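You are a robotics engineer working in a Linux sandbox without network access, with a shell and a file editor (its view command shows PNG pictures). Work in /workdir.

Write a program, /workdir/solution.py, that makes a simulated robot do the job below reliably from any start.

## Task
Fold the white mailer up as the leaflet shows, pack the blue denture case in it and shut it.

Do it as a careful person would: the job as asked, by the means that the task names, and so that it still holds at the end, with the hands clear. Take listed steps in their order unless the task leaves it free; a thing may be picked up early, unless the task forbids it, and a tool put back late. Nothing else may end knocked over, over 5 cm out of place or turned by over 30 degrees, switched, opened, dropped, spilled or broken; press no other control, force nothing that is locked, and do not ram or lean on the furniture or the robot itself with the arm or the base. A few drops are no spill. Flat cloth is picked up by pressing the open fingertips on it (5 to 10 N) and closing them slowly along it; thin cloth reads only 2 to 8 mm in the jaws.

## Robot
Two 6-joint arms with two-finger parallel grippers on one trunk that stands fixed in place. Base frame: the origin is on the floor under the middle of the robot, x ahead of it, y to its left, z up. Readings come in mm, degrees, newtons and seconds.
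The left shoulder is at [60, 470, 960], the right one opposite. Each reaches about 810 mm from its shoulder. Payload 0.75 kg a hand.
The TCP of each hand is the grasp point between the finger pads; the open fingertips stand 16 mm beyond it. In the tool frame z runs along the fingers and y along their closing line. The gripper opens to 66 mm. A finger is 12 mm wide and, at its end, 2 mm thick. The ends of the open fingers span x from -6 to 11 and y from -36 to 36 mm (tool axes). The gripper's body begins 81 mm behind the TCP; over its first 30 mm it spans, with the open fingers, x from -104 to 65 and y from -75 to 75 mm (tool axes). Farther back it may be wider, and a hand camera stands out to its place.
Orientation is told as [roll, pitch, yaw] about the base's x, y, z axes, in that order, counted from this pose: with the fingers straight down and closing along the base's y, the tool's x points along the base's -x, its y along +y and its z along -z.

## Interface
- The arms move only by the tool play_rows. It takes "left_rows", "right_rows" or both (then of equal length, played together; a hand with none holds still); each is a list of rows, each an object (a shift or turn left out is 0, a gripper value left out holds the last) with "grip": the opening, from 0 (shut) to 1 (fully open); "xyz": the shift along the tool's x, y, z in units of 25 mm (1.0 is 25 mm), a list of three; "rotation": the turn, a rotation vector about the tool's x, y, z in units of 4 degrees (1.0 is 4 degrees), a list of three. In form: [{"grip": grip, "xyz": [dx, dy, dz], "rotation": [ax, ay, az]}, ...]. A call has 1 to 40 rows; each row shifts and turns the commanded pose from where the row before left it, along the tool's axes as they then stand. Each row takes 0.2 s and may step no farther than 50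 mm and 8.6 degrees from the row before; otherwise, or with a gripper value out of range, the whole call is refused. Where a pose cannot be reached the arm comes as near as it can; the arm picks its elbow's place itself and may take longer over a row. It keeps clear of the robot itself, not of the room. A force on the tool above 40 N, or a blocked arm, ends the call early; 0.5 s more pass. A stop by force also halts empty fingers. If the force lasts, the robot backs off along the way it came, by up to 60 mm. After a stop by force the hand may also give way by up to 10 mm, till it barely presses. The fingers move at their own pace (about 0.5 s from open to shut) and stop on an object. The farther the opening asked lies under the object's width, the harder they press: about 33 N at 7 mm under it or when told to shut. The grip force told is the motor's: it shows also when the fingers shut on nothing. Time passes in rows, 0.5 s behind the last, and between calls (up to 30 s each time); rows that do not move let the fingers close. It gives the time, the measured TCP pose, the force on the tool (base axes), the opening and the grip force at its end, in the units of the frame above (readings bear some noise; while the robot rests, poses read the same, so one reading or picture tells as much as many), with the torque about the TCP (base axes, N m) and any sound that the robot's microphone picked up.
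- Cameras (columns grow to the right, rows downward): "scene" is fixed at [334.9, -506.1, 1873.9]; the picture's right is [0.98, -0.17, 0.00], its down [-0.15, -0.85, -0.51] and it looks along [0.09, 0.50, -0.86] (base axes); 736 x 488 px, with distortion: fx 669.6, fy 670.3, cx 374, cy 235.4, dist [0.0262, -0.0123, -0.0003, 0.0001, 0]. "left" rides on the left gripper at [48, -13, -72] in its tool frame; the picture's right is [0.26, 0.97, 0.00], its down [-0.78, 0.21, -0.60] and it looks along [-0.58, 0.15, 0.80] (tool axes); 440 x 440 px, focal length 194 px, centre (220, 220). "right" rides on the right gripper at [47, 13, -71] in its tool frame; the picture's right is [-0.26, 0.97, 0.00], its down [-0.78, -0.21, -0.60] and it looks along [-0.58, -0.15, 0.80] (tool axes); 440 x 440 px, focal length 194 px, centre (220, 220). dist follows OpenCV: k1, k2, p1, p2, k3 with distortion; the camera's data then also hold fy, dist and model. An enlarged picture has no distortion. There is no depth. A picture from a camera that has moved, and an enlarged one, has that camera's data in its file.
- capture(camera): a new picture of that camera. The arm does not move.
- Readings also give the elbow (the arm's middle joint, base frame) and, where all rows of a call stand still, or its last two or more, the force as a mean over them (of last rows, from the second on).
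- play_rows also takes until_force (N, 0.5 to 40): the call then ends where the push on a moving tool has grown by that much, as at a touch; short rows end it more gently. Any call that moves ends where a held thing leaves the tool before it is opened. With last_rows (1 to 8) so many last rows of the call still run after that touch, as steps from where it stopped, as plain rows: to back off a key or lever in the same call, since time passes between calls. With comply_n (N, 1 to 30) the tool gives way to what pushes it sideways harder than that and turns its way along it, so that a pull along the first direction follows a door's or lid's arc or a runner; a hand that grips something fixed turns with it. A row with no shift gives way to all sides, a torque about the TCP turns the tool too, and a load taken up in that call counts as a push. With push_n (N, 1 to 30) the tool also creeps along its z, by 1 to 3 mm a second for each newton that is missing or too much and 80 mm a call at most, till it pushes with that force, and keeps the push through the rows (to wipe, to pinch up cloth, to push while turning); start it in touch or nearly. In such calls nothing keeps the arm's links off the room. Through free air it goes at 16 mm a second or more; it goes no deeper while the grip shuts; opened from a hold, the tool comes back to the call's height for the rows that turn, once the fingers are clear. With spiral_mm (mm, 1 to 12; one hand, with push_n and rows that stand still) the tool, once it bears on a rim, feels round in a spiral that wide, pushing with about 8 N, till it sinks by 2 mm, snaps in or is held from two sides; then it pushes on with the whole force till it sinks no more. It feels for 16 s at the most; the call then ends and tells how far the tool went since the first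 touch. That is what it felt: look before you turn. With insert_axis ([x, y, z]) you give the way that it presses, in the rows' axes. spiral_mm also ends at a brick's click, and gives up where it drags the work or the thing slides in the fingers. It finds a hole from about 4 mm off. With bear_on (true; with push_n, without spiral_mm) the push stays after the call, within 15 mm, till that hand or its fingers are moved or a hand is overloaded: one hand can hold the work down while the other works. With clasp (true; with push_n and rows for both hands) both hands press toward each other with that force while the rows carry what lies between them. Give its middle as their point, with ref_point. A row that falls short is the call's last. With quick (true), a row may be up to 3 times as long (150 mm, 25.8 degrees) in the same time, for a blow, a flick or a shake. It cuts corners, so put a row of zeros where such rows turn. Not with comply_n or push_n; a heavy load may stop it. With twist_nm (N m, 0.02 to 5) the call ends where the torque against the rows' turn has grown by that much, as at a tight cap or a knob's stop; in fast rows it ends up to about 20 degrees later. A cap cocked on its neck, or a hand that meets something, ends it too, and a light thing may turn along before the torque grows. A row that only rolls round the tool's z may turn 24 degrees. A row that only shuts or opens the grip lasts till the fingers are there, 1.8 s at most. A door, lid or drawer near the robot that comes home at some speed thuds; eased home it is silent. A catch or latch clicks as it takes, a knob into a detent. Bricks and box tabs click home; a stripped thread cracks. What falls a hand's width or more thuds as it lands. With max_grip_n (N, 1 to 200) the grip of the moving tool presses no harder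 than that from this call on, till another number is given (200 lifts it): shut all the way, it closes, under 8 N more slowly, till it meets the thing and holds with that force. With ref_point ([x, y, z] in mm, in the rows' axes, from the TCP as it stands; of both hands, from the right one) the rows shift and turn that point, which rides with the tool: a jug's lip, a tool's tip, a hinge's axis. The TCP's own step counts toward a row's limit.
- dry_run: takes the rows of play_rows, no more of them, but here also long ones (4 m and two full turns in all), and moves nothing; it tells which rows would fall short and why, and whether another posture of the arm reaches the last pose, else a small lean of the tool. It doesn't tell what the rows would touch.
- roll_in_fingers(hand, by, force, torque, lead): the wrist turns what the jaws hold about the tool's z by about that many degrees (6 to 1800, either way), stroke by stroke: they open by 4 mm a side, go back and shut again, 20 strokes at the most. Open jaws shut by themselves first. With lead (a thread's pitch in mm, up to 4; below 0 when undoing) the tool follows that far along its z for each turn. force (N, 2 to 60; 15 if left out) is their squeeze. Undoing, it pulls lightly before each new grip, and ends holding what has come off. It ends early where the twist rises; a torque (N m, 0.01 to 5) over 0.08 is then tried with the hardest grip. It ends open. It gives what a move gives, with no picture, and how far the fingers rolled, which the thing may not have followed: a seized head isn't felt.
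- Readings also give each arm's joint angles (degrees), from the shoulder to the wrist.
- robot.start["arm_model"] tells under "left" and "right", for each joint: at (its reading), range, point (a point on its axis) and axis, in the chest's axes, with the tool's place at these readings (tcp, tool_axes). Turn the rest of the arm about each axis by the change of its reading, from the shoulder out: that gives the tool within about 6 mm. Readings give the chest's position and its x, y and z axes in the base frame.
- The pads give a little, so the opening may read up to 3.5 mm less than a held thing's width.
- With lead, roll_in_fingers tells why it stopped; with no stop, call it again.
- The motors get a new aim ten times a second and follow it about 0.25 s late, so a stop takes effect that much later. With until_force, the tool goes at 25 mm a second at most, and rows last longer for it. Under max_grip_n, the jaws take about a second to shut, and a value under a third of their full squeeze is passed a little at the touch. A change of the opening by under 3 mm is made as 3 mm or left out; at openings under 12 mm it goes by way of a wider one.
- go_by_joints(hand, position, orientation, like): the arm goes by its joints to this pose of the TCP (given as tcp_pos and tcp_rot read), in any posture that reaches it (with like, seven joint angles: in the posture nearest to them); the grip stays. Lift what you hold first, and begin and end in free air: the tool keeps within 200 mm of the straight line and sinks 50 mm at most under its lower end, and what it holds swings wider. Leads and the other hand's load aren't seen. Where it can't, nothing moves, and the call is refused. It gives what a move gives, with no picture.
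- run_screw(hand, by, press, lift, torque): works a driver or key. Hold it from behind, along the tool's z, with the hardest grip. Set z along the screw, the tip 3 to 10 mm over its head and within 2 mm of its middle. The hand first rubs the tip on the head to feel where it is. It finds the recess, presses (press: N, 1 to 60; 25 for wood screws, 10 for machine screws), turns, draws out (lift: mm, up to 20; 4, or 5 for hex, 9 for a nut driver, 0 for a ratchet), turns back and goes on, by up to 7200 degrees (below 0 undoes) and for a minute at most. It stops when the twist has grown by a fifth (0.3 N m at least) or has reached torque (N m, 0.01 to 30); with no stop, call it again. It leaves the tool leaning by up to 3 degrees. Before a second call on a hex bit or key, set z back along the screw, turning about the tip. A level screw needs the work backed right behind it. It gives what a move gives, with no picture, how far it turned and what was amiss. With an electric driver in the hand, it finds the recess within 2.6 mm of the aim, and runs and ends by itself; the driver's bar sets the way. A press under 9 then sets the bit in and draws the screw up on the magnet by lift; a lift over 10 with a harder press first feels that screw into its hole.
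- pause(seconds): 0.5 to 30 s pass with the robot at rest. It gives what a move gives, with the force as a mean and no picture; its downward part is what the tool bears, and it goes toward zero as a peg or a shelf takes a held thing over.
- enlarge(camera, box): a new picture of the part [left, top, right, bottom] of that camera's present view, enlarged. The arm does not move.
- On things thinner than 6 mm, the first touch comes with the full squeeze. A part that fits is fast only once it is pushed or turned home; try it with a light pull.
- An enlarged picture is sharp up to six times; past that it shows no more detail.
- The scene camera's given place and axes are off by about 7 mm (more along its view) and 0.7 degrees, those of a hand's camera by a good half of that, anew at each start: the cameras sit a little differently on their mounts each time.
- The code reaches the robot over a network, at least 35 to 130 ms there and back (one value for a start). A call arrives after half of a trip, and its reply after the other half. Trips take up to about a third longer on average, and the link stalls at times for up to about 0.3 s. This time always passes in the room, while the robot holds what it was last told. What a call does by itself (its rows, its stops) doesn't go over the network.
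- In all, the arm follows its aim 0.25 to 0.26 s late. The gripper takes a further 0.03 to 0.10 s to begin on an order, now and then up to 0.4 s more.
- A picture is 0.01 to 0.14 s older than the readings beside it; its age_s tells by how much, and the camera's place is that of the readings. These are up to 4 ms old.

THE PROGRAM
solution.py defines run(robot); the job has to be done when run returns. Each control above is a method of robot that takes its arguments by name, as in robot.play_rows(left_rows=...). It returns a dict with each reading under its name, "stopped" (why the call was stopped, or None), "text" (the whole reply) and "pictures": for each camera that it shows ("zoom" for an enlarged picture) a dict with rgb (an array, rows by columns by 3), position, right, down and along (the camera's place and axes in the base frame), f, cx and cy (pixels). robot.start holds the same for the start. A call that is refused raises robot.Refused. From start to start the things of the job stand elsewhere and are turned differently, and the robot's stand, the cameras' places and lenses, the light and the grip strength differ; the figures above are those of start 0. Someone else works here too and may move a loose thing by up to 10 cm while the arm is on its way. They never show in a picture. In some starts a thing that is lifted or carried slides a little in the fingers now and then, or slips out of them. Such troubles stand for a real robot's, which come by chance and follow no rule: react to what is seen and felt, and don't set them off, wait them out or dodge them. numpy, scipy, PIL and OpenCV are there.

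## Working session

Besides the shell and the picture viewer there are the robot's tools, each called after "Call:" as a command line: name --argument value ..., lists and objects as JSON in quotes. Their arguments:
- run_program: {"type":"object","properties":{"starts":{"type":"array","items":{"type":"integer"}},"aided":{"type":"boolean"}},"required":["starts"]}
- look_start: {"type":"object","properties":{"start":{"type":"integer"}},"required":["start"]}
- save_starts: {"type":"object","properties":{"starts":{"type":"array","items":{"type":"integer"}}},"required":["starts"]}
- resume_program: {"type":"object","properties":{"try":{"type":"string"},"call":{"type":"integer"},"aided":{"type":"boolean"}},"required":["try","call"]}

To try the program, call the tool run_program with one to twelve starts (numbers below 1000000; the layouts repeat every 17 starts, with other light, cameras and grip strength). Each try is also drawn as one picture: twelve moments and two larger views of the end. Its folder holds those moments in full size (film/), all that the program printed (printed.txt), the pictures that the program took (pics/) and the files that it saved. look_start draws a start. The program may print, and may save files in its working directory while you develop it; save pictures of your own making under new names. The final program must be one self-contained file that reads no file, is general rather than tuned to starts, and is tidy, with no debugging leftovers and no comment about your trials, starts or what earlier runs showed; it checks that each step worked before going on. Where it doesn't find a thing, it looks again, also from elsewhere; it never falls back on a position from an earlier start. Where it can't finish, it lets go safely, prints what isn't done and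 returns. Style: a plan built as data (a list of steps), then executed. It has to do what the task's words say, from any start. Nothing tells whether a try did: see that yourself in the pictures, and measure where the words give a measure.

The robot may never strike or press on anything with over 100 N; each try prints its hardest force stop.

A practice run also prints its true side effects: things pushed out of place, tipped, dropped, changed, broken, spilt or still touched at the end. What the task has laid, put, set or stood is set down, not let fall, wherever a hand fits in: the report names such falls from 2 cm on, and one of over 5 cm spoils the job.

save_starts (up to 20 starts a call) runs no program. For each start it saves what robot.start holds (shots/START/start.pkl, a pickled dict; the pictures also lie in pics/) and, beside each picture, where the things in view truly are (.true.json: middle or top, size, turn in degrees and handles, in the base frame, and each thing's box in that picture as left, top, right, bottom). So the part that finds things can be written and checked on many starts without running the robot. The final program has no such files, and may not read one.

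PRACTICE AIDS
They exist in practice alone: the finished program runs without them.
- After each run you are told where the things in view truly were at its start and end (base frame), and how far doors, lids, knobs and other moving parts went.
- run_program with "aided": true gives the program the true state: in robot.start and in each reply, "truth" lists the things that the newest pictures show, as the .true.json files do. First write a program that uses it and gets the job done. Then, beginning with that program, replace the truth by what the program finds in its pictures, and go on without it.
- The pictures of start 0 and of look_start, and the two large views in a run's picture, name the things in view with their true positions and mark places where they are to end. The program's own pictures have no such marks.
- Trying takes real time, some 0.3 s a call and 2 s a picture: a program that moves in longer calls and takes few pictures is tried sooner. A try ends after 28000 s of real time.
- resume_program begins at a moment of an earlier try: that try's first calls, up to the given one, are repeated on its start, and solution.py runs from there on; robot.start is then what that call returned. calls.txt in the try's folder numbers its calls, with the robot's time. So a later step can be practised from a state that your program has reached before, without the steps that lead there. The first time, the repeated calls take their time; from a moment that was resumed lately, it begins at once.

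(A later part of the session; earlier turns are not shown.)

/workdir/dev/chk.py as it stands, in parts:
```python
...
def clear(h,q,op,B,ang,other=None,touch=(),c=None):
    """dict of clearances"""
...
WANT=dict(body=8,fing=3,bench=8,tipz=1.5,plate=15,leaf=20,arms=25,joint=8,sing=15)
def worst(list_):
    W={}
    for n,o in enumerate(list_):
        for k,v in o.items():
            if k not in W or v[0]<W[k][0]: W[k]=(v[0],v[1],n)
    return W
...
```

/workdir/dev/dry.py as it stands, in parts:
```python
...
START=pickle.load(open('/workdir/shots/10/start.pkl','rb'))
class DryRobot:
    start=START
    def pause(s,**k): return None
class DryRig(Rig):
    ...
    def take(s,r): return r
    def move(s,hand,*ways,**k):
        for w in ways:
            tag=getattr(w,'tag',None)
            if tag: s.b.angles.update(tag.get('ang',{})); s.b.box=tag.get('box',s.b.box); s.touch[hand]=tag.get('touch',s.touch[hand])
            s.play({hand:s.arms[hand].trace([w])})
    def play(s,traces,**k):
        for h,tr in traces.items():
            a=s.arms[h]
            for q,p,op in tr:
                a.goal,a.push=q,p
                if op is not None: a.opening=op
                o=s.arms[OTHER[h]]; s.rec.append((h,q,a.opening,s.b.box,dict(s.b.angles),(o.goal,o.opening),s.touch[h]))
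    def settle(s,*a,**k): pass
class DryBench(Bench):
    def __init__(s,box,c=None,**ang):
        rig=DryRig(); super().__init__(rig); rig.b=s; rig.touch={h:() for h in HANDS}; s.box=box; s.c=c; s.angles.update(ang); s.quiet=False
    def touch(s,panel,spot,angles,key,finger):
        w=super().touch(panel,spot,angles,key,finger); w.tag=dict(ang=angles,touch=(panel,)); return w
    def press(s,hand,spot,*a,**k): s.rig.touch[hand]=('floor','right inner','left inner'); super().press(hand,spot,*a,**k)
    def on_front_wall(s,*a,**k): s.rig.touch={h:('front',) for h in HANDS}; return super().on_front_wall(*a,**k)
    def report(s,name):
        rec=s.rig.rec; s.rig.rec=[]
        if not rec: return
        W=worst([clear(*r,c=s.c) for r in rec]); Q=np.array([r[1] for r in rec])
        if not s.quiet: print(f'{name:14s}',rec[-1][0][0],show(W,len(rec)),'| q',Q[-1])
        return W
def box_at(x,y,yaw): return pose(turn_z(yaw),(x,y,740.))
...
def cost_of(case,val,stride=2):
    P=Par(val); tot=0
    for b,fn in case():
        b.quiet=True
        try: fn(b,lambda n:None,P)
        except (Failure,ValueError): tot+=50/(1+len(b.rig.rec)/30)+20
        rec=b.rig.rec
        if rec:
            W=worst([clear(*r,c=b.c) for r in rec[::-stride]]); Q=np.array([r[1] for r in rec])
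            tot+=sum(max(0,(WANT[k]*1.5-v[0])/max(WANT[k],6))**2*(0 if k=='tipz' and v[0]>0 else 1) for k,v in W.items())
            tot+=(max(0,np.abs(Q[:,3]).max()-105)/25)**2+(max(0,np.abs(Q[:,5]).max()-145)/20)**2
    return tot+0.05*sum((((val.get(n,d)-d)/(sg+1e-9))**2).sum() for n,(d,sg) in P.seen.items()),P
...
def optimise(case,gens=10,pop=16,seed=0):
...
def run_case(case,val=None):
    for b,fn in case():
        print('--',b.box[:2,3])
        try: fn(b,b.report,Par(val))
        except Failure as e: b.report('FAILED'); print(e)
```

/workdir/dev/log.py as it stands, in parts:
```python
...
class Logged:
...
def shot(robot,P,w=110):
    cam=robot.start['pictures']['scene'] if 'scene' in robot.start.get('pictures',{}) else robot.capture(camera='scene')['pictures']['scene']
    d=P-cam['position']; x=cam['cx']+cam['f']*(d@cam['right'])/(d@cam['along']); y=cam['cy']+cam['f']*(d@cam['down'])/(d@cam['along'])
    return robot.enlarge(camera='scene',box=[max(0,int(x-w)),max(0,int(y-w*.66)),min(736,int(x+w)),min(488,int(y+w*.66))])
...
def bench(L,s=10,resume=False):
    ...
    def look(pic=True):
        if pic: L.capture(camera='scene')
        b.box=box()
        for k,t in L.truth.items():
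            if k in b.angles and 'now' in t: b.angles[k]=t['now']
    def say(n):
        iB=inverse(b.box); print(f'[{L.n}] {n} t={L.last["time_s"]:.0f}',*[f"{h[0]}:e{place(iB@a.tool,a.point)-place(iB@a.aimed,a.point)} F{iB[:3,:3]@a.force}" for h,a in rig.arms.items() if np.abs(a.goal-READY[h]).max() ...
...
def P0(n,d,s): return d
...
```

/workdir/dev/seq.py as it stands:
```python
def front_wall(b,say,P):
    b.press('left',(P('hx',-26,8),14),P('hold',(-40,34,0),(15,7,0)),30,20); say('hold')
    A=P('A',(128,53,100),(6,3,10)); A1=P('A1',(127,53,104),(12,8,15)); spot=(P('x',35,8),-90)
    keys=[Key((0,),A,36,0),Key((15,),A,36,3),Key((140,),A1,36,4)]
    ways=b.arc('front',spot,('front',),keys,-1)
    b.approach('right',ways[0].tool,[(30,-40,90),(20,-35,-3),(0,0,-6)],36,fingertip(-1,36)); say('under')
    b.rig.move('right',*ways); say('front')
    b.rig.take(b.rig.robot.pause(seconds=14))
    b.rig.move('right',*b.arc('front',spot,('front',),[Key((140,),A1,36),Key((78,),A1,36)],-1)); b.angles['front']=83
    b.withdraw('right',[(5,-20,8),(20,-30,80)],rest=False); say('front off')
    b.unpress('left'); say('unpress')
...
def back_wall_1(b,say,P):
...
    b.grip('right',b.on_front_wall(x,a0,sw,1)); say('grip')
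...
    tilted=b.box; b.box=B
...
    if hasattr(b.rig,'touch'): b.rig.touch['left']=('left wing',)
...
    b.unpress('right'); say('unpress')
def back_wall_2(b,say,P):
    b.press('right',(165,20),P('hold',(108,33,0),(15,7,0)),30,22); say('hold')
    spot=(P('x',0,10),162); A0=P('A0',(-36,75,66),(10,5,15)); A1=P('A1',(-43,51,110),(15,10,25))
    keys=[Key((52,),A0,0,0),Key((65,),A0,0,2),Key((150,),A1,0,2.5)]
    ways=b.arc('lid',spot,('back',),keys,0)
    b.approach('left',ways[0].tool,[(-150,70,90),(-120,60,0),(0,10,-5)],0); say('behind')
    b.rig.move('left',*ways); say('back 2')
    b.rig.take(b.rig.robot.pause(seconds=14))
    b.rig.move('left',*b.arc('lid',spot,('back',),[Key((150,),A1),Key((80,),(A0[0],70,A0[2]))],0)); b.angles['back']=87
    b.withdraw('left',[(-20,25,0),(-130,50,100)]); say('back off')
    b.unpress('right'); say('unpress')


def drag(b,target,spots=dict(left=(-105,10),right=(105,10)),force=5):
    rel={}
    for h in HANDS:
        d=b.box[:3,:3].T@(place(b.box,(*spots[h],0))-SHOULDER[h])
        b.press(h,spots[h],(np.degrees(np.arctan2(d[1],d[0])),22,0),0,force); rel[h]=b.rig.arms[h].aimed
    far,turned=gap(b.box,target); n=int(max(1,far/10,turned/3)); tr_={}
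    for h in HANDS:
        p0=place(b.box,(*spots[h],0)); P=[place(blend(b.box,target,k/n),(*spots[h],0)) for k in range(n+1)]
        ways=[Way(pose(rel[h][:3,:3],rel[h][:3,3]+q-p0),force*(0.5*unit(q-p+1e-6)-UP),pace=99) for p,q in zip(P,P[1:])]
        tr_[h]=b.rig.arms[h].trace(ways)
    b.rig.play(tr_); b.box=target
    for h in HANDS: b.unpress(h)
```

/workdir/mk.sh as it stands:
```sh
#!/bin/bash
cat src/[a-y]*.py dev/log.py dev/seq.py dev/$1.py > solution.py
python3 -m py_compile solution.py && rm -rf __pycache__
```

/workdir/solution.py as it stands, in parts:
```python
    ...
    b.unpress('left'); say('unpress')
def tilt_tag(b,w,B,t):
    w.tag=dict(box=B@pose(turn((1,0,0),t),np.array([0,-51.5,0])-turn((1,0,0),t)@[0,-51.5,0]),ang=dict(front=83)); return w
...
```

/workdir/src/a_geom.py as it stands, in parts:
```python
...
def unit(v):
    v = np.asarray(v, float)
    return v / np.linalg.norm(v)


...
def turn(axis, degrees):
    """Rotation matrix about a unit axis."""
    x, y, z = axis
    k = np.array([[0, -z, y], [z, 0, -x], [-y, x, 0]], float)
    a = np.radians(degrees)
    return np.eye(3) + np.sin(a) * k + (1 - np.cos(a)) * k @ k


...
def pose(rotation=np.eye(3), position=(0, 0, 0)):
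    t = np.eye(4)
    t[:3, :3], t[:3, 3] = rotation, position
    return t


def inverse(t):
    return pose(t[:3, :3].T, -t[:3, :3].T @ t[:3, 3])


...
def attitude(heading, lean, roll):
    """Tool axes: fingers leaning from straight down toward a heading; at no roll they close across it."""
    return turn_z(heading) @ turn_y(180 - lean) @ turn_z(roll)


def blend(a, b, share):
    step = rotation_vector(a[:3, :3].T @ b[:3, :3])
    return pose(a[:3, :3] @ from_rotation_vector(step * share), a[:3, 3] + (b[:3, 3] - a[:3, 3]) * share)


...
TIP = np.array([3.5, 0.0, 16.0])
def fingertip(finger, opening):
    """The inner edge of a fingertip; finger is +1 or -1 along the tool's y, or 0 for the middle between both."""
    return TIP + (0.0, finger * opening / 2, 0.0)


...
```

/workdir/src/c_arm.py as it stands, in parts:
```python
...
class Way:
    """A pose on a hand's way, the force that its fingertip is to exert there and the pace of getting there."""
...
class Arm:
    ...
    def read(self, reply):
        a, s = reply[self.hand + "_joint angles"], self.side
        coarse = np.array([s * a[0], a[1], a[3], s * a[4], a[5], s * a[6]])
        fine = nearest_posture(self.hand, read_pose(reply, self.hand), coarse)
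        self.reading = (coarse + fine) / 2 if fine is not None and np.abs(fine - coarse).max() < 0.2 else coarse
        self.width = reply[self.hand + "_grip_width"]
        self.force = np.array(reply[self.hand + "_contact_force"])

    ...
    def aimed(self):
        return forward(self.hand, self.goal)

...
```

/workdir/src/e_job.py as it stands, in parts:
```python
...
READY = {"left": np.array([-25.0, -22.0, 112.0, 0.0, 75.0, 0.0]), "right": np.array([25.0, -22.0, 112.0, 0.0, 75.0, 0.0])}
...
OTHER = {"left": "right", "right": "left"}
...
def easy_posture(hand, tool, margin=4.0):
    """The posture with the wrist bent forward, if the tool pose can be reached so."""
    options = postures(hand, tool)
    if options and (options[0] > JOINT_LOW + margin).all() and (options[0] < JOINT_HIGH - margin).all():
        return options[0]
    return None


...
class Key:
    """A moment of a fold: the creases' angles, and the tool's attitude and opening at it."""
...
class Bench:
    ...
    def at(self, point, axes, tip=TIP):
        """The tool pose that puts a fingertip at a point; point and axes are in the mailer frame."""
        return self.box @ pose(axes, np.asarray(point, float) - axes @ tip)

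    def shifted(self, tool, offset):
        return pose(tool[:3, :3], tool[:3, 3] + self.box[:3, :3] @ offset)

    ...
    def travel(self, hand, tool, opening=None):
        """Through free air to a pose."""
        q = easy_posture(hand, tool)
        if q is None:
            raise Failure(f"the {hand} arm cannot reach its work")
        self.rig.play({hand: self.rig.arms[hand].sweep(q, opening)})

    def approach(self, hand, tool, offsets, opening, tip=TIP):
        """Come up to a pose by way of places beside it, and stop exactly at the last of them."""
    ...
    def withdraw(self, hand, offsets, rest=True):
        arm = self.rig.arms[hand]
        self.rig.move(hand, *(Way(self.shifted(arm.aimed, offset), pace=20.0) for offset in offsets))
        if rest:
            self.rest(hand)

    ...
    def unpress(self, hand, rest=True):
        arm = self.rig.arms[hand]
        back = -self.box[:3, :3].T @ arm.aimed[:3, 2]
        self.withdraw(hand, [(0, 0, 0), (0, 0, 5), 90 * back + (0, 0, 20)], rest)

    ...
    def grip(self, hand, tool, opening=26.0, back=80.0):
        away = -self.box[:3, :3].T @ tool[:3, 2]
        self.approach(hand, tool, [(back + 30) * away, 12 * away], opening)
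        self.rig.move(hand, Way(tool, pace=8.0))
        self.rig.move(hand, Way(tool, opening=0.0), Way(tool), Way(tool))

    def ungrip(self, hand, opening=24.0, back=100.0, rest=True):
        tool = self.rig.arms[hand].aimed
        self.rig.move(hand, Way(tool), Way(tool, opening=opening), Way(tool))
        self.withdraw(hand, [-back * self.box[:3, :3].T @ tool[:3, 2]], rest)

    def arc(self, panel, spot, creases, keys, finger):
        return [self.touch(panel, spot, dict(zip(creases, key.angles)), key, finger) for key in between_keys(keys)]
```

Call:
resume_program --try "023_start10" --call 20 --aided true

```text
start 10: the program ran to its end; ended at 190 s after 74 calls; force stops 0; side effects: none; picture: runs/024_start10/film.png
truly, at the start (base frame, mm): white mailer middle [429.0, 57.0, 741.0], turned -40.0 degrees; blue denture case middle [570.0, -127.0, 754.0], turned 92.0 degrees; white mailer inside top [431.0, 60.0, 743.0], turned -40.0 degrees; white mailer left back ear middle [404.0, 178.0, 741.0], turned to 0.0 degrees (shut 90.0, open 0.0); white mailer left wall top middle [325.0, 144.0, 741.0], turned to 0.0 degrees (shut 90.0, open 0.0); white mailer left outer wall middle [348.0, 125.0, 741.0], turned to -0.0 degrees (shut 90.0, open 0.0); white mailer left inner wall middle [303.0, 163.0, 741.0], turned to 0.0 degrees (shut 90.0, open 0.0); white mailer left lid wing middle [463.0, 231.0, 741.0], turned to 0.0 degrees (shut 90.0, open 0.0); white mailer back wall middle [479.0, 117.0, 741.0], turned to -0.0 degrees (shut 90.0, open 0.0); white mailer left front ear middle [305.0, 61.0, 741.0], turned to -0.0 degrees (shut 90.0, open 0.0); white mailer lid middle [528.0, 175.0, 741.0], turned to -0.0 degrees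 (shut 90.0, open 0.0); white mailer front wall middle [379.0, -2.0, 741.0], turned to 0.0 degrees (shut 90.0, open 0.0); white mailer tuck flap middle [575.0, 231.0, 741.0], turned to -0.0 degrees (shut 90.0, open 0.0); white mailer right front ear middle [454.0, -64.0, 741.0], turned to -0.0 degrees (shut 90.0, open 0.0); white mailer right back ear middle [552.0, 53.0, 741.0], turned to 0.0 degrees (shut 90.0, open 0.0); white mailer right lid wing middle [594.0, 120.0, 741.0], turned to 0.0 degrees (shut 90.0, open 0.0)
truly, at the end (base frame, mm): white mailer middle [363.0, 25.0, 742.0], turned -37.0 degrees; blue denture case middle [570.0, -129.0, 754.0], turned 94.0 degrees; white mailer inside top [366.0, 28.0, 743.0], turned -37.0 degrees; white mailer left lid wing middle [390.0, 200.0, 742.0], turned to 0.0 degrees (shut 90.0, open 0.0); leaflet middle [621.0, 400.0, 873.0], turned -53.0 degrees; white mailer left back ear middle [333.0, 145.0, 742.0], turned to 0.1 degrees (shut 90.0, open 0.0); white mailer tuck flap middle [502.0, 205.0, 742.0], turned to 0.0 degrees (shut 90.0, open 0.0); white mailer lid middle [457.0, 147.0, 742.0], turned to 0.0 degrees (shut 90.0, open 0.0); white mailer left inner wall middle [233.0, 125.0, 742.0], turned to -0.0 degrees (shut 90.0, open 0.0); white mailer right front ear middle [403.0, -83.0, 764.0], turned to -1.0 degrees (shut 90.0, open 0.0); white mailer left wall top middle [256.0, 107.0, 742.0], turned to 0.1 degrees (shut 90.0, open 0.0); white mailer left outer wall middle [280.0, 89.0, 742.0], turned to 0.1 degrees (shut 90.0, open 0.0); white mailer back wall middle [411.0, 87.0, 742.0], turned to 0.0 degrees (shut 90.0, open 0.0); white mailer front wall middle [326.0, -24.0, 765.0], turned to 66.6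 degrees (shut 90.0, open 0.0); white mailer left front ear middle [249.0, 35.0, 764.0], turned to -1.0 degrees (shut 90.0, open 0.0)
truly, parts that move: white mailer left back ear turns from 90 (shut) to 0 (open) degrees: 0 at the start, 0 to 0.1 on the way, 0.1 at the end; white mailer left wall top turns from 90 (shut) to 0 (open) degrees: 0 at the start, 0 to 0.1 on the way, 0.1 at the end; white mailer left outer wall turns from 90 (shut) to 0 (open) degrees: -0 at the start, -0 to 0.2 on the way, 0.1 at the end; white mailer left inner wall turns from 90 (shut) to 0 (open) degrees: 0 at the start, 0 to 0 on the way, -0 at the end; white mailer left lid wing turns from 90 (shut) to 0 (open) degrees: 0 at the start, 0 to 0 on the way, 0 at the end; white mailer back wall turns from 90 (shut) to 0 (open) degrees: -0 at the start, -0.1 to 0.1 on the way, 0 at the end; white mailer left front ear turns from 90 (shut) to 0 (open) degrees: -0 at the start, -3.9 to -0 on the way, -1 at the end; white mailer lid turns from 90 (shut) to 0 (open) degrees: -0 at the start, -0 to -0 on the way, 0 at the end
[9] hold t=39 l:e[-1.8  0.8 -0.2] F[-2.7  0.8 25.7] [358.0, 19.0, 741.0] y-43.0 t0 
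[12] under t=46 l:e[-1.5  1.2  0. ] F[-3.3  1.2 23.7] r:e[ 0.2  0.  -0.5] F[ 0.7 -3.1  1.6] [358.0, 19.0, 741.0] y-43.0 t0 
[14] front t=50 l:e[-0.4  4.2 -0.2] F[-1.6  1.1 21.8] r:e[ 3.3  0.9 -3.3] F[-0.3 -7.8  6.9] [363.0, 22.0, 741.0] y-39.0 t0 fw=134
[17] front off t=68 l:e[-0.4  4.2 -0.2] F[-2.   1.8 22.7] r:e[-1.2  0.9 -3. ] F[ 0.5  3.  -1.9] [363.0, 22.0, 741.0] y-39.0 t0 fw=81 lfe=-1 rfe=-1
[19] unpress t=73 r:e[-0.5  0.5 -2.7] F[ 0.2  2.4 -2.7] [363.0, 20.0, 742.0] y-38.0 t0 fw=81 lfe=-1 rfe=-1
[20] front done t=73 r:e[-0.4  0.5 -2.7] F[ 0.4  2.4 -2.7] [363.0, 20.0, 742.0] y-38.0 t0 fw=81 lfe=-1 rfe=-1
[27] grip t=83 r:e[0.6 3.  2.9] F[ 0.3 -1.4  4. ] [365.0, 23.0, 741.0] y-38.0 t0 fw=82 lfe=-1 rfe=-1
[28] tilt t=84 r:e[-0.2  2.5  2.1] F[-0.1  1.6  2.7] [363.0, 25.0, 742.0] y-37.0 t1 fw=51 lfe=-1 rfe=-1
[34] under wing t=94 l:e[ 1.1 -1.2  1. ] F[ 1.6  1.2 -3. ] r:e[0.1 2.6 2. ] F[-0.8  0.9  4.3] [363.0, 25.0, 742.0] y-37.0 t1 fw=51 lfe=-1 rfe=-1
[38] let down t=98 l:e[ 1.  -1.2  1.2] F[ 0.8 -0.7 -2.8] r:e[1.1 3.7 0.8] F[ 1.3  4.3 -2.1] [363.0, 24.0, 742.0] y-38.0 t0 fw=67 lfe=-1 rfe=-1 row=1
[44] hold t=106 l:e[ 1.  -0.7  2.3] F[ 0.9 -0.7 -2.4] r:e[ 0.5 -2.  -0.3] F[-1.9  1.2 23.2] [363.0, 24.0, 741.0] y-38.0 t0 fw=67 lfe=-1 rfe=-1 row=1
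[45] back 1 t=111 l:e[ -3.3 -10.4   2.8] F[-0.9  1.1  0.7] r:e[ 0.4 -1.7  0.2] F[-1.1  0.1 20.6] [363.0, 24.0, 741.0] y-38.0 t0 fw=67 lfe=-1 rfe=-1 row=1
[49] back off t=122 r:e[ 0.5 -1.9 -0.2] F[-1.   0.5 22.2] [363.0, 24.0, 741.0] y-38.0 t0 fw=67 lfe=-1 rfe=-1 row=1
[51] unpress t=127 [364.0, 25.0, 742.0] y-38.0 t0 fw=67 lfe=-1 rfe=-1 row=1
[52] back1 done t=127 [364.0, 25.0, 742.0] y-38.0 t0 fw=67 lfe=-1 rfe=-1 row=1
[58] hold t=135 r:e[-0.2 -3.9  0.2] F[ 0.4  8.  22.7] [363.0, 24.0, 742.0] y-38.0 t0 fw=67 lfe=-1 rfe=-1
[63] behind t=148 l:e[ 1.1 -0.6  0.8] F[0.5 0.2 0.2] r:e[ 0.2 -4.2  0. ] F[-0.5  5.2 21.4] [363.0, 24.0, 742.0] y-38.0 t0 fw=67 lfe=-1 rfe=-1
[65] back 2 t=154 l:e[-4.5 -8.1 -0.8] F[-2.6  0.9  2.7] r:e[ 0.4 -4.   0.2] F[-0.1  4.6 21.9] [363.0, 24.0, 742.0] y-38.0 t0 fw=67 lfe=-1 rfe=-1
[71] back off t=185 r:e[ 0.1 -4.3  0.1] F[-0.4  5.5 22.6] [363.0, 24.0, 742.0] y-38.0 t0 fw=67 lfe=-1 rfe=-1
[73] unpress t=190 [363.0, 25.0, 742.0] y-37.0 t0 fw=67 lfe=-1 rfe=-1
[74] back2 done t=190 [363.0, 25.0, 742.0] y-37.0 t0 fw=67 lfe=-1 rfe=-1
```

```bash
cd /workdir && sed -n '1,3p;18,24p;38,42p' runs/024_start10/calls.txt | cut -c1-150; python3 - <<'E'
s=open('dev/seq.py').read()
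a=s.index('def tilt_tag'); z=s.index('def back_wall_2')
s=s[:a]+'''def tipped(B,y,t):
    r=turn((1,0,0),-t); p=np.array([0,y,0.]); return B@pose(r,p-r@p)
def carry(b,hand,boxes,pace=20):
    rel=inverse(b.box)@b.rig.arms[hand].aimed; ways=[]
    for Bk in boxes: w=Way(Bk@rel,pace=pace); w.tag=dict(box=Bk); ways.append(w)
    b.rig.move(hand,*ways); b.box=boxes[-1]
def back_wall_1(b,say,P):
    B=b.box; a0=b.angles['front']; sw=P('sway',-25,8); x=P('gx',24,5)
    b.grip('right',b.on_front_wall(x,a0,sw,1)); say('grip')
    carry(b,'right',[tipped(B,251,t) for t in(6,12,18)]); say('tilt')
    tilted=b.box; b.box=B
    spot=(-92,160); A0=P('A0',(-10,60,-90),(10,2,5)); A1=P('A1',(-25,60,-20),(10,5,10))
    keys=[Key((6,),A0,60,0),Key((20,),A0,60,1),Key((105,),A1,60,2)]
    ways=b.arc('left wing',spot,('back',),keys,1)
    pre=[b.shifted(ways[0].tool,o) for o in [(-70,0,70),(-45,0,5),(0,0,0)]]
    b.box=tilted; b.rig.arms['left'].point=fingertip(1,60); b.travel('left',pre[0],60); b.rig.move('left',*map(Way,pre[1:])); b.rig.settle('left'); say('under wing')
    if hasattr(b.rig,'touch'): b.rig.touch['left']=('left wing',)
    carry(b,'right',[tipped(B,251,t) for t in(12,6,0)]); b.ungrip('right',rest=False); say('let down')
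    b.press('right',(P('hx',25,8),P('hy',5,3)),P('hold',(125,14,0),(15,6,0)),30,20); say('hold')
    for k in range(0,len(ways),3): b.rig.move('left',*ways[k:k+3]); say('back 1')
    b.rig.move('left',*b.arc('left wing',spot,('back',),[Key((105,),A1,60),Key((45,),tuple(np.add(A0,0.3*np.subtract(A1,A0))),60)],1)); b.angles['back']=52
    b.withdraw('left',[(-50,0,0),(-70,0,60)]); say('back off')
    b.unpress('right'); say('unpress')
'''+s[z:]
open('dev/seq.py','w').write(s)
E
cat > dev/d1.py <<'E'
exec(open('/workdir/dev/dry.py').read()); exec(open('/workdir/dev/seq.py').read())
def edge(fn,**ang): return lambda:[(DryBench(box_at(X,c+99-X,yaw),c,**ang),fn) for c,X,yaw in((215,350,-45),(345,390,-42))]
run_case(edge(back_wall_1,front=83)); optimise(edge(back_wall_1,front=83),8)
E
export OMP_NUM_THREADS=1 OPENBLAS_NUM_THREADS=1; python3 dev/d1.py | tail -28
```

```text
1 1.4 s go_by_joints
2 3.0 s go_by_joints
3 3.1 s capture
18 26.8 s play_rows
19 29.3 s play_rows
20 29.4 s capture
21 30.2 s go_by_joints
22 31.0 s go_by_joints
23 31.0 s capture
24 34.2 s play_rows
38 70.5 s play_rows
39 73.4 s play_rows
40 73.5 s capture
41 76.5 s play_rows
42 77.8 s play_rows
back 1         l arms=44 joint=18 sing=35 | q [ -42.   22.  131. -153.   35.   98.]
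back 1         l !arms=25(f-1@2/6) joint=21 sing=31 | q [ -49.   17.  132. -154.   31.  117.]
back 1         l plate=42 arms=37 joint=16 sing=30 | q [ -57.   18.  131. -159.   30.  141.]
back 1         l plate=28 arms=48 joint=14 sing=30 | q [ -59.   19.  131. -161.   30.  149.]
back off       l plate=28 arms=25 joint=14 sing=30 | q [-25. -22. 112.   0.  75.   0.]
unpress        r body=16 fing=7 tipz=3 sing=39 | q [ 25. -22. 112.   0.  75.   0.]
-- [390.  54.]
grip           r joint=20 | q [47. 50. 68. 30. 59. 72.]
FAILED         r body=23 !fing=-0(f+1/right front ear@0/4) joint=11 | q [47. 59. 39. 25. 88. 88.]
the right arm cannot follow its way
cost 53.83 -> 47.78 {'sway': -7, 'gx': 23, 'A0': [-32, 58, -90], 'A1': [-41, 56, -24], 'hx': 26, 'hy': 6, 'hold': [113, 14, 0]}
-- [350. -36.]
grip           r sing=41 | q [ 52.  33. 100.   9.  41.  90.]
tilt           r fing=8 | q [51. 39. 67.  8. 84. 95.]
under wing     l bench=13 !tipz=1(@20/21) leaf=57 !fing=2(f+1/left wing@20/21) | q [ -28.   38.  120. -116.   45.   67.]
let down       r sing=41 | q [50. 20. 99.  7. 54. 91.]
hold           r body=17 tipz=3 arms=69 sing=37 | q [ 52.  42.  88.   6.  37. -21.]
back 1         l bench=13 !tipz=1(@0/5) leaf=57 sing=44 | q [ -29.   33.  121. -114.   44.   62.]
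back 1         l arms=41 sing=40 | q [ -34.   24.  124. -109.   40.   73.]
back 1         l arms=36 sing=36 | q [ -41.   19.  125. -108.   36.   88.]
back 1         l arms=56 sing=33 | q [ -49.   18.  126. -114.   33.  109.]
back 1         l arms=49 sing=32 | q [ -51.   19.  126. -116.   32.  118.]
back off       l arms=36 sing=32 | q [-25. -22. 112.   0.  75.   0.]
unpress        r body=17 tipz=3 sing=37 | q [ 25. -22. 112.   0.  75.   0.]
-- [390.  54.]
grip           r joint=22 | q [54. 48. 68.  7. 56. 92.]
FAILED         r fing=8 !joint=7(q3@3/4) | q [53. 60. 33.  7. 91. 95.]
the right arm cannot follow its way
```

```bash
cd /workdir && python3 - <<'E'
s=open('dev/seq.py').read()
s=s.replace('''def carry(b,hand,boxes,pace=20):
    rel=inverse(b.box)@b.rig.arms[hand].aimed; ways=[]
    for Bk in boxes: w=Way(Bk@rel,pace=pace); w.tag=dict(box=Bk); ways.append(w)''','''def carry(b,hand,boxes,pace=20,share=1):
    T=b.rig.arms[hand].aimed; rel=inverse(b.box)@T; ways=[]
    for Bk in boxes: w=Way(pose(blend(T,Bk@rel,share)[:3,:3],(Bk@rel)[:3,3]),pace=pace); w.tag=dict(box=Bk); ways.append(w)''')
s=s.replace("for t in(6,12,18)])","for t in(5,10,14)],share=.6)").replace("for t in(12,6,0)])","for t in(10,5,0)],share=.6)")
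s=s.replace("P('sway',-25,8)","P('sway',-10,8)").replace("spot=(-92,160); A0=P('A0',(-10,60,-90),(10,2,5)); A1=P('A1',(-25,60,-20),(10,5,10))","spot=(-95,155); A0=P('A0',(-30,58,-90),(10,2,5)); A1=P('A1',(-40,56,-24),(10,5,10))").replace("Key((6,),A0,60,0)","Key((7,),A0,60,0)").replace("P('hy',5,3)),P('hold',(125,14,0)","P('hy',5,3)),P('hold',(115,14,0)")
open('dev/seq.py','w').write(s)
E
sed -i 's/; optimise(edge(back_wall_1,front=83),8)//' dev/d1.py; python3 dev/d1.py | grep -E '!|FAIL|tilt'
cat > dev/e11.py <<'E'
def main(L):
    b,look,say=bench(L,resume=True); look()
    def say2(n):
        say(n)
        if n in('under wing','let down','behind','back 2'): shot(L,b.box[:3,3],130)
        if n=='let down': look()
    back_wall_1(b,say2,P0); look(); say('back1 done')
E
./mk.sh e11
```

```text
tilt           r sing=45 | q [49. 32. 83. 11. 65. 90.]
under wing     l bench=13 tipz=2 sing=45 !fing=-2(f+1/left wing@21/22) | q [ -30.   37.  122. -121.   45.   69.]
tilt           r joint=14 | q [52. 55. 40. 10. 85. 93.]
under wing     l bench=13 tipz=2 leaf=48 !fing=-2(f+1/left wing@19/20) | q [ -14.   36.  124. -109.   50.   68.]
```

Call:
resume_program --try "024_start10" --call 40 --aided true

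```text
start 10: the program crashed; ended at 77 s after 3 calls; force stops 0; side effects: none; picture: runs/025_start10/film.png
truly, at the start (base frame, mm): white mailer middle [429.0, 57.0, 741.0], turned -40.0 degrees; blue denture case middle [570.0, -127.0, 754.0], turned 92.0 degrees; white mailer inside top [431.0, 60.0, 743.0], turned -40.0 degrees; white mailer left back ear middle [404.0, 178.0, 741.0], turned to 0.0 degrees (shut 90.0, open 0.0); white mailer left wall top middle [325.0, 144.0, 741.0], turned to 0.0 degrees (shut 90.0, open 0.0); white mailer left outer wall middle [348.0, 125.0, 741.0], turned to -0.0 degrees (shut 90.0, open 0.0); white mailer left inner wall middle [303.0, 163.0, 741.0], turned to 0.0 degrees (shut 90.0, open 0.0); white mailer left lid wing middle [463.0, 231.0, 741.0], turned to 0.0 degrees (shut 90.0, open 0.0); white mailer back wall middle [479.0, 117.0, 741.0], turned to -0.0 degrees (shut 90.0, open 0.0); white mailer left front ear middle [305.0, 61.0, 741.0], turned to -0.0 degrees (shut 90.0, open 0.0); white mailer lid middle [528.0, 175.0, 741.0], turned to -0.0 degrees (shut 90.0, open 0.0); white mailer front wall middle [379.0, -2.0, 741.0], turned to 0.0 degrees (shut 90.0, open 0.0); white mailer tuck flap middle [575.0, 231.0, 741.0], turned to -0.0 degrees (shut 90.0, open 0.0); white mailer right front ear middle [454.0, -64.0, 741.0], turned to -0.0 degrees (shut 90.0, open 0.0); white mailer right back ear middle [552.0, 53.0, 741.0], turned to 0.0 degrees (shut 90.0, open 0.0); white mailer right lid wing middle [594.0, 120.0, 741.0], turned to 0.0 degrees (shut 90.0, open 0.0)
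truly, at the end (base frame, mm): white mailer middle [363.0, 20.0, 742.0], turned -38.0 degrees; blue denture case middle [570.0, -129.0, 754.0], turned 94.0 degrees; white mailer inside top [366.0, 23.0, 743.0], turned -38.0 degrees; white mailer left lid wing middle [392.0, 195.0, 742.0], turned to 0.0 degrees (shut 90.0, open 0.0); leaflet middle [621.0, 400.0, 873.0], turned -53.0 degrees; white mailer left back ear middle [335.0, 141.0, 742.0], turned to 0.0 degrees (shut 90.0, open 0.0); white mailer tuck flap middle [504.0, 198.0, 742.0], turned to 0.0 degrees (shut 90.0, open 0.0); white mailer left inner wall middle [235.0, 122.0, 742.0], turned to -0.0 degrees (shut 90.0, open 0.0); white mailer lid middle [459.0, 141.0, 742.0], turned to 0.0 degrees (shut 90.0, open 0.0); white mailer right front ear middle [404.0, -84.0, 766.0], turned to -1.0 degrees (shut 90.0, open 0.0); white mailer left wall top middle [258.0, 104.0, 742.0], turned to 0.1 degrees (shut 90.0, open 0.0); white mailer left outer wall middle [281.0, 86.0, 742.0], turned to 0.0 degrees (shut 90.0, open 0.0); white mailer back wall middle [412.0, 81.0, 741.0], turned to 0.0 degrees (shut 90.0, open 0.0); white mailer left front ear middle [252.0, 37.0, 766.0], turned to -1.0 degrees (shut 90.0, open 0.0); white mailer front wall middle [328.0, -23.0, 767.0], turned to 81.0 degrees (shut 90.0, open 0.0)
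truly, parts that move: white mailer left back ear turns from 90 (shut) to 0 (open) degrees: 0 at the start, 0 to 0 on the way, 0 at the end; white mailer left wall top turns from 90 (shut) to 0 (open) degrees: 0 at the start, 0 to 0.1 on the way, 0.1 at the end; white mailer left outer wall turns from 90 (shut) to 0 (open) degrees: -0 at the start, -0 to -0 on the way, 0 at the end; white mailer left inner wall turns from 90 (shut) to 0 (open) degrees: 0 at the start, 0 to 0 on the way, -0 at the end; white mailer left lid wing turns from 90 (shut) to 0 (open) degrees: 0 at the start, 0 to 0 on the way, 0 at the end; white mailer back wall turns from 90 (shut) to 0 (open) degrees: -0 at the start, -0 to -0 on the way, 0 at the end; white mailer left front ear turns from 90 (shut) to 0 (open) degrees: -0 at the start, -3.9 to -0 on the way, -1 at the end; white mailer lid turns from 90 (shut) to 0 (open) degrees: -0 at the start, -0 to -0 on the way, 0 at the end
Traceback (most recent call last):
  File "solution.py", line 598, in run
    try: main(L)
         ~~~~^^^
  File "solution.py", line 699, in main
    back_wall_1(b,say2,P0); look(); say('back1 done')
    ~~~~~~~~~~~^^^^^^^^^^^
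  File "solution.py", line 653, in back_wall_1
    b.grip('right',b.on_front_wall(x,a0,sw,1)); say('grip')
    ~~~~~~^^^^^^^^^^^^^^^^^^^^^^^^^^^^^^^^^^^^
  File "solution.py", line 555, in grip
    self.approach(hand, tool, [(back + 30) * away, 12 * away], opening)
    ~~~~~~~~~~~~~^^^^^^^^^^^^^^^^^^^^^^^^^^^^^^^^^^^^^^^^^^^^^^^^^^^^^^
  File "solution.py", line 519, in approach
    self.travel(hand, stops[0], opening)
    ~~~~~~~~~~~^^^^^^^^^^^^^^^^^^^^^^^^^
  File "solution.py", line 512, in travel
    raise Failure(f"the {hand} arm cannot reach its work")
<run_path>.Failure: the right arm cannot reach its work
```

```bash
cd /workdir && python3 - <<'E'
s=open('dev/log.py').read()
s=s.replace("            if k in b.angles and 'now' in t: b.angles[k]=t['now']","            k=k.replace('wall top','top').replace(' wall','').replace('lid wing','wing').replace(' flap','')\n            if k in b.angles and 'now' in t: b.angles[k]=t['now']")
open('dev/log.py','w').write(s)
s=open('dev/seq.py').read()
s=s.replace("spot=(-95,155); A0=P('A0',(-30,58,-90),(10,2,5))","spot=(-95,148); A0=P('A0',(-24,59,-90),(10,2,5))").replace("for t in(5,10,14)]","for t in(5,10,15)]").replace("Key((7,),A0,60,0)","Key((8,),A0,60,0)")
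open('dev/seq.py','w').write(s)
E
python3 dev/d1.py | grep -E '!|FAIL|tilt|under'; ./mk.sh e11
```

```text
tilt           r sing=45 | q [49. 33. 82. 11. 67. 90.]
under wing     l bench=13 tipz=3 sing=44 !fing=2(f+1/left wing@23/24) | q [ -33.   36.  125. -134.   45.   75.]
tilt           r joint=10 | q [52. 57. 36. 10. 88. 94.]
under wing     l bench=13 tipz=3 leaf=59 !fing=2(f+1/left wing@20/21) | q [ -16.   35.  129. -121.   50.   74.]
```

Call:
resume_program --try "024_start10" --call 40 --aided true

```text
start 10: the program ran to its end; ended at 133 s after 39 calls; force stops 0; side effects: none; picture: runs/026_start10/film.png
truly, at the start (base frame, mm): white mailer middle [429.0, 57.0, 741.0], turned -40.0 degrees; blue denture case middle [570.0, -127.0, 754.0], turned 92.0 degrees; white mailer inside top [431.0, 60.0, 743.0], turned -40.0 degrees; white mailer left back ear middle [404.0, 178.0, 741.0], turned to 0.0 degrees (shut 90.0, open 0.0); white mailer left wall top middle [325.0, 144.0, 741.0], turned to 0.0 degrees (shut 90.0, open 0.0); white mailer left outer wall middle [348.0, 125.0, 741.0], turned to -0.0 degrees (shut 90.0, open 0.0); white mailer left inner wall middle [303.0, 163.0, 741.0], turned to 0.0 degrees (shut 90.0, open 0.0); white mailer left lid wing middle [463.0, 231.0, 741.0], turned to 0.0 degrees (shut 90.0, open 0.0); white mailer back wall middle [479.0, 117.0, 741.0], turned to -0.0 degrees (shut 90.0, open 0.0); white mailer left front ear middle [305.0, 61.0, 741.0], turned to -0.0 degrees (shut 90.0, open 0.0); white mailer lid middle [528.0, 175.0, 741.0], turned to -0.0 degrees (shut 90.0, open 0.0); white mailer front wall middle [379.0, -2.0, 741.0], turned to 0.0 degrees (shut 90.0, open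 0.0); white mailer tuck flap middle [575.0, 231.0, 741.0], turned to -0.0 degrees (shut 90.0, open 0.0); white mailer right front ear middle [454.0, -64.0, 741.0], turned to -0.0 degrees (shut 90.0, open 0.0); white mailer right back ear middle [552.0, 53.0, 741.0], turned to 0.0 degrees (shut 90.0, open 0.0); white mailer right lid wing middle [594.0, 120.0, 741.0], turned to 0.0 degrees (shut 90.0, open 0.0)
truly, at the end (base frame, mm): white mailer middle [366.0, 26.0, 742.0], turned -39.0 degrees; blue denture case middle [570.0, -129.0, 754.0], turned 94.0 degrees; white mailer inside top [368.0, 29.0, 743.0], turned -39.0 degrees; white mailer left lid wing middle [389.0, 189.0, 793.0], turned to 20.0 degrees (shut 90.0, open 0.0); white mailer tuck flap middle [497.0, 188.0, 819.0], turned to 0.0 degrees (shut 90.0, open 0.0); white mailer lid middle [456.0, 138.0, 787.0], turned to -0.2 degrees (shut 90.0, open 0.0); white mailer left back ear middle [337.0, 144.0, 753.0], turned to 0.1 degrees (shut 90.0, open 0.0); leaflet middle [621.0, 400.0, 873.0], turned -53.0 degrees; white mailer left inner wall middle [238.0, 129.0, 742.0], turned to -0.0 degrees (shut 90.0, open 0.0); white mailer left wall top middle [261.0, 111.0, 742.0], turned to 0.1 degrees (shut 90.0, open 0.0); white mailer right front ear middle [406.0, -79.0, 766.0], turned to -1.0 degrees (shut 90.0, open 0.0); white mailer left outer wall middle [284.0, 92.0, 742.0], turned to 0.1 degrees (shut 90.0, open 0.0); white mailer back wall middle [413.0, 84.0, 753.0], turned to 26.4 degrees (shut 90.0, open 0.0); white mailer right lid wing middle [523.0, 84.0, 787.0], turned to 0.0 degrees (shut 90.0, open 0.0); white mailer left front ear middle [255.0, 43.0, 766.0], turned to -1.0 degrees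 (shut 90.0, open 0.0); white mailer front wall middle [331.0, -17.0, 767.0], turned to 81.0 degrees (shut 90.0, open 0.0)
truly, parts that move: white mailer left back ear turns from 90 (shut) to 0 (open) degrees: 0 at the start, 0 to 0.1 on the way, 0.1 at the end; white mailer left wall top turns from 90 (shut) to 0 (open) degrees: 0 at the start, 0 to 0.1 on the way, 0.1 at the end; white mailer left outer wall turns from 90 (shut) to 0 (open) degrees: -0 at the start, -0 to 0.1 on the way, 0.1 at the end; white mailer left inner wall turns from 90 (shut) to 0 (open) degrees: 0 at the start, 0 to 0 on the way, -0 at the end; white mailer left lid wing turns from 90 (shut) to 0 (open) degrees: 0 at the start, 0 to 28 on the way, 20 at the end; white mailer back wall turns from 90 (shut) to 0 (open) degrees: -0 at the start, -0 to 64.3 on the way, 26.4 at the end; white mailer left front ear turns from 90 (shut) to 0 (open) degrees: -0 at the start, -1 to -0 on the way, -1 at the end; white mailer lid turns from 90 (shut) to 0 (open) degrees: -0 at the start, -0.2 to 6.1 on the way, -0.2 at the end
[10] grip t=86 r:e[0.  2.1 3. ] F[ 0.6 -4.5  2.9] [364.0, 22.0, 742.0] y-38.0 t0 fw=80 lfe=-1 rfe=-1
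[11] tilt t=88 r:e[0.6 0.4 0.5] F[ 0.9 -6.7 -1.8] [372.0, 30.0, 804.0] y-38.0 t15 fw=75 lfe=-1 rfe=-1
[16] under wing t=96 l:e[ 0.6 -2.8  0.9] F[ 2.1  1.3 -3.4] r:e[0.6 1.2 1.4] F[ 0.8 -5.2 -1.5] [372.0, 31.0, 804.0] y-38.0 t15 fw=75 lfe=-1 rfe=-1
[20] let down t=101 l:e[ 0.1 -2.3  1.8] F[ 1.3  0.1 -3.3] r:e[0.1 2.6 0.4] F[-0.4 -0.  -1.6] [366.0, 25.0, 745.0] y-38.0 t4 fw=81 lfe=-1 llw=1 rfe=-1
[28] hold t=110 l:e[-0.1 -2.1  2.8] F[ 0.8 -0.7 -3.5] r:e[ 1.6 -1.9 -0.4] F[-0.9  3.1 21.5] [366.0, 25.0, 741.0] y-39.0 t0 bw=5 fw=81 lfe=-1 llw=6 lid=2 rfe=-1 row=1
[29] back 1 t=111 l:e[-0.  -2.6 -0.6] F[ 2.   1.  -4.8] r:e[ 1.7 -1.7  0.1] F[ 0.5 -0.5 19. ] [366.0, 25.0, 741.0] y-39.0 t0 bw=12 fw=81 lfe=-1 llw=13 lid=5 rfe=-1 row=1
[30] back 1 t=113 l:e[-2.5 -4.4 -0.8] F[ 2.7  1.7 -5.9] r:e[ 1.6 -2.   0. ] F[ 0.5  0.2 18.6] [366.0, 25.0, 741.0] y-39.0 t0 bw=35 fw=81 lfe=-1 llw=26 lid=6 rfe=-1 row=1
[31] back 1 t=115 l:e[-4.2 -6.3 -1.1] F[-1.   1.9 -5. ] r:e[ 1.3 -2.   0. ] F[-0.6  0.7 19.5] [366.0, 25.0, 741.0] y-39.0 t0 bw=64 fw=81 lfe=-1 llw=28 lid=6 rfe=-1 row=1
[32] back 1 t=117 l:e[ -3.5 -12.4   0.9] F[-2.1  1.   1.2] r:e[ 1.3 -1.9  0.3] F[ 0.4  0.4 19. ] [366.0, 25.0, 741.0] y-39.0 t0 bw=26 fw=81 lfe=-1 llw=28 rfe=-1 row=1
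[33] back 1 t=118 l:e[ -5.1 -11.6   2.7] F[-2.7  0.8  0.9] r:e[ 1.3 -2.1 -0.3] F[ 0.8  0.3 19.6] [366.0, 25.0, 741.0] y-39.0 t0 bw=26 fw=81 lfe=-1 llw=28 rfe=-1 row=1
[36] back off t=127 r:e[ 1.4 -2.  -0. ] F[-0.8  1.2 20.7] [366.0, 25.0, 741.0] y-39.0 t0 bw=26 fw=81 lfe=-1 llw=20 rfe=-1 row=1
[38] unpress t=132 [366.0, 26.0, 742.0] y-39.0 t0 bw=26 fw=81 lfe=-1 llw=20 rfe=-1 row=1
[39] back1 done t=132 [366.0, 26.0, 742.0] y-39.0 t0 bw=26 fw=81 lfe=-1 llw=20 rfe=-1 row=1
```

```bash
cd /workdir && python3 - <<'E'
s=open('dev/dry.py').read()
s=s.replace("o=s.arms[OTHER[h]]; s.rec.append((h,q,a.opening,s.b.box,dict(s.b.angles),(o.goal,o.opening),s.touch[h]))",
"""o=s.arms[OTHER[h]]; s.rec.append((h,q,a.opening,s.b.box,dict(s.b.angles),(o.goal,o.opening),s.touch[h],s.touch[o.hand]))""")
s=s.replace("clear(*r,c=s.c)","clear2(r,s.c)").replace("clear(*r,c=b.c)","clear2(r,b.c)")
s=s.replace("class DryRobot:","""def clear2(r,c):
    o=clear(*r[:7],c=c); oh=OTHER[r[0]]
    if np.abs(r[5][0]-READY[oh]).max()>1:
        o2=clear(oh,*r[5],r[3],r[4],None,r[7],c)
        for k in('body','fing'):
            if k in o2 and o2[k][0]<o.get(k,(99,))[0]: o[k]=(o2[k][0],'OTHER '+o2[k][1])
    return o
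class DryRobot:""")
s=s.replace("w.tag=dict(ang=angles,touch=(panel,))","w.tag=dict(ang=angles,touch=(panel,)+s.also)").replace("s.quiet=False","s.quiet=False; s.also=()")
open('dev/dry.py','w').write(s)
s=open('dev/seq.py').read()
a=s.index("    spot=(-95,148)"); z=s.index('def drag(')
s=s[:a]+'''    spot=(-56,152); A0=P('A0',(-20,60,-90),(6,1,4)); A1=P('A1',(-32,60,-15),(10,5,10)); b.also=('left wing',)
    keys=[Key((4,),A0,60,0),Key((15,),A0,60,.5),Key((110,),A1,60,1.5)]
    ways=b.arc('lid',spot,('back',),keys,1); ax=attitude(*A0); first=b.at((*spot,5),ax,fingertip(1,60)); back=-unit(ax[:,2]*(1,1,0))
    pre=[b.shifted(first,o) for o in [100*back+(0,0,70),75*back+(0,0,3),(0,0,0)]]
    b.box=tilted; b.rig.arms['left'].point=fingertip(1,60); b.travel('left',pre[0],60); b.rig.move('left',Way(pre[1])); b.rig.settle('left')
    if hasattr(b.rig,'touch'): b.rig.touch['left']=('left wing','lid')
    b.rig.move('left',Way(pre[2],pace=12)); say('under wing')
    carry(b,'right',[tipped(B,251,t) for t in(10,5,0)],share=.6); b.ungrip('right',rest=False); say('let down')
    b.press('right',(P('hx',25,8),P('hy',0,3)),P('hold',(140,25,-70),(15,6,30)),0,20); say('hold')
    for k in range(0,len(ways),3): b.rig.move('left',*ways[k:k+3]); say('back 1')
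    b.rig.move('left',*b.arc('lid',spot,('back',),[Key((110,),A1,60),Key((44,),tuple(np.add(A0,0.3*np.subtract(A1,A0))),60)],1)); b.angles['back']=52
    away=-b.box[:3,:3].T@b.rig.arms['left'].aimed[:3,2]
    b.withdraw('left',[75*away,90*away+(0,0,40)]); say('back off')
    b.unpress('right'); say('unpress')
def back_wall_2(b,say,P):
    b.press('right',(165,20),P('hold',(125,33,0),(15,7,30)),0,22); say('hold'); b.also=('left wing',)
    spot=(P('x',-45,5),158); A0=P('A0',(-36,72,0),(10,5,25)); A1=P('A1',(-30,45,0),(15,10,25))
    keys=[Key((50,),A0,0,0),Key((65,),A0,0,1.5),Key((150,),A1,0,2)]
    ways=b.arc('lid',spot,('back',),keys,0); away=-attitude(*A0)[:,2]
    if hasattr(b.rig,'touch'): b.rig.touch['left']=('left wing','lid')
    b.approach('left',ways[0].tool,[110*away+(-20,0,60),90*away+(0,8,-6),(0,8,-6)],0); say('behind')
    b.rig.move('left',*ways); say('back 2')
    b.rig.take(b.rig.robot.pause(seconds=14))
    b.rig.move('left',*b.arc('lid',spot,('back',),[Key((150,),A1),Key((80,),tuple(np.add(A0,0.2*np.subtract(A1,A0))))],0)); b.angles['back']=87
    b.withdraw('left',[(-20,15,0),(-110,30,70)]); say('back off')
    b.unpress('right'); say('unpress')

'''+s[z:]
s=s.replace("P('hold',(-40,34,0),(15,7,0)),30,20)","P('hold',(-40,34,0),(15,7,25)),0,20)")
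open('dev/seq.py','w').write(s)
E
cat > dev/d1.py <<'E'
exec(open('/workdir/dev/dry.py').read()); exec(open('/workdir/dev/seq.py').read())
def edge(fn,**ang): return lambda:[(DryBench(box_at(X,c+99-X,yaw),c,**ang),fn) for c,X,yaw in((215,350,-45),(345,395,-42))]
optimise(edge(back_wall_1,front=83),10); optimise(edge(back_wall_2,front=83,back=52),10)
E
export OMP_NUM_THREADS=1 OPENBLAS_NUM_THREADS=1; python3 dev/d1.py | grep -E '!|FAIL|cost|--'
```

```text
cost 26.48 -> 23.5 {'sway': 2, 'gx': 22, 'A0': [-26, 60, -95], 'A1': [-53, 60, -16], 'hx': 32, 'hy': 1, 'hold': [133, 27, -50]}
-- [350. -36.]
hold           r !body=3(cam/right front ear@37/39) tipz=3 sing=28 | q [  46.   39.   98.   40.   28. -125.]
back 1         l !body=3(OTHER cam/right front ear@0/3) !bench=5(@0/3) !tipz=-2(@0/3) leaf=55 sing=42 | q [ -32.   38.  116. -125.   42.   60.]
back 1         l !body=3(OTHER cam/right front ear@0/6) sing=41 | q [ -34.   30.  116. -112.   41.   70.]
back 1         l !body=3(OTHER cam/right front ear@0/6) arms=70 sing=41 | q [ -38.   26.  116. -104.   41.   85.]
back 1         l !body=3(OTHER rail/right wing@4/6) arms=37 sing=42 | q [ -43.   26.  116. -101.   43.  105.]
back 1         l !body=-14(OTHER rail/lid@2/4) arms=45 sing=43 | q [ -46.   29.  114. -100.   44.  121.]
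back off       l !body=-14(OTHER rail/lid@0/38) fing=7 arms=36 sing=41 | q [-25. -22. 112.   0.  75.   0.]
unpress        r !body=3(cam/right front ear@0/25) tipz=3 sing=28 | q [ 25. -22. 112.   0.  75.   0.]
-- [395.  49.]
tilt           r !joint=6(q3@5/6) | q [56. 59. 32. -2. 92. 98.]
under wing     l bench=9 tipz=3 !leaf=18(@16/24) body=21 | q [ -18.   39.  117. -115.   48.   60.]
hold           r !body=3(cam/right front ear@35/37) tipz=3 joint=16 sing=43 | q [  48.   54.   66.   27.   43. -110.]
back 1         l !body=3(OTHER cam/right front ear@0/3) !bench=5(@0/3) !tipz=-2(@0/3) leaf=40 | q [ -18.   37.  118. -113.   47.   58.]
back 1         l !body=3(OTHER cam/right front ear@0/6) | q [ -20.   29.  119. -102.   47.   70.]
back 1         l !body=3(OTHER cam/right front ear@0/6) arms=70 | q [-24.  24. 121. -96.  48.  87.]
back 1         l !body=3(OTHER rail/right wing@4/6) arms=37 | q [-29.  24. 121. -94.  49. 108.]
back 1         l !body=-14(OTHER rail/lid@2/4) arms=45 | q [-32.  26. 121. -94.  50. 124.]
back off       l !body=-14(OTHER rail/lid@0/36) fing=7 arms=36 | q [-25. -22. 112.   0.  75.   0.]
unpress        r !body=3(cam/right front ear@0/25) tipz=3 joint=16 sing=43 | q [ 25. -22. 112.   0.  75.   0.]
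cost 2.84 -> 0.28 {'hold': [128, 39, -3], 'x': -51, 'A0': [-41, 67, -14], 'A1': [-43, 45, -18]}
-- [350. -36.]
-- [395.  49.]
```

```bash
cd /workdir && python3 - <<'E'
s=open('dev/seq.py').read()
s=s.replace("Key((110,),A1,60,1.5)]","Key((94,),A1,60,1.5)]").replace("[Key((110,),A1,60),Key((44,)","[Key((94,),A1,60),Key((44,)").replace("keys=[Key((4,),A0,60,0),Key((15,)","keys=[Key((7,),A0,60,0),Key((15,)")
s=s.replace("    b.rig.move('left',*b.arc('lid',spot,('back',),[Key((94,)","    b.rig.take(b.rig.robot.pause(seconds=10))\n    b.rig.move('left',*b.arc('lid',spot,('back',),[Key((94,)")
s=s.replace("(-20,60,-90),(6,1,4)","(-24,60,-92),(6,1,4)").replace("(-32,60,-15),(10,5,10)","(-42,60,-24),(10,5,10)").replace("P('sway',-10,8)","P('sway',-5,8)")
s=s.replace("P('hold',(125,33,0),(15,7,30))","P('hold',(128,38,0),(15,7,30))").replace("P('x',-45,5),158); A0=P('A0',(-36,72,0),(10,5,25)); A1=P('A1',(-30,45,0)","P('x',-48,5),158); A0=P('A0',(-41,67,-14),(10,5,25)); A1=P('A1',(-43,45,-18)")
open('dev/seq.py','w').write(s)
E
cat >> dev/dry.py <<'E'
def scan_hold(hand,boxes,angs,spots,top=6,other=None,op=0,leans=(0,10,20,30,40,50)):
    """best static holding attitudes"""
    out=[]
    for spot in spots:
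      for hd in range(0,360,20):
        for lean in leans:
          for roll in (range(-180,180,30) if lean else [0]):
            sc=[]
            for B,c in boxes:
                ax=attitude(hd,lean,roll); q=easy_posture(hand,B@pose(ax,np.array([*spot,5.])-ax@TIP),12)
                if q is None or abs(q[3])>115 or abs(q[5])>155 or q[2]<40 or q[4]<18: break
                W=worst([clear(hand,q,op,B,a,other,('floor','right inner','left inner'),c) for a in angs]); sc.append(min((v[0]/WANT[k],k,v[1]) for k,v in W.items() if k not in('tipz','joint','sing')))
                if sc[-1][0]<0.5: break
            else: out.append((min(sc),spot,(hd,lean,roll),q))
    for o in sorted(out,key=lambda t:-t[0][0])[:top]: print(round(o[0][0],2),o[0][1:],*o[1:])
E
cat > dev/d1.py <<'E'
exec(open('/workdir/dev/dry.py').read()); exec(open('/workdir/dev/seq.py').read())
EB=[(box_at(X,c+99-X,yaw),c) for c,X,yaw in((215,350,-45),(345,395,-42))]
scan_hold('right',EB,[dict(front=83,back=98)],[(x,y) for x in(20,50) for y in(-15,-5,5)],10)
E
python3 dev/d1.py
```

```text
(no output)
```

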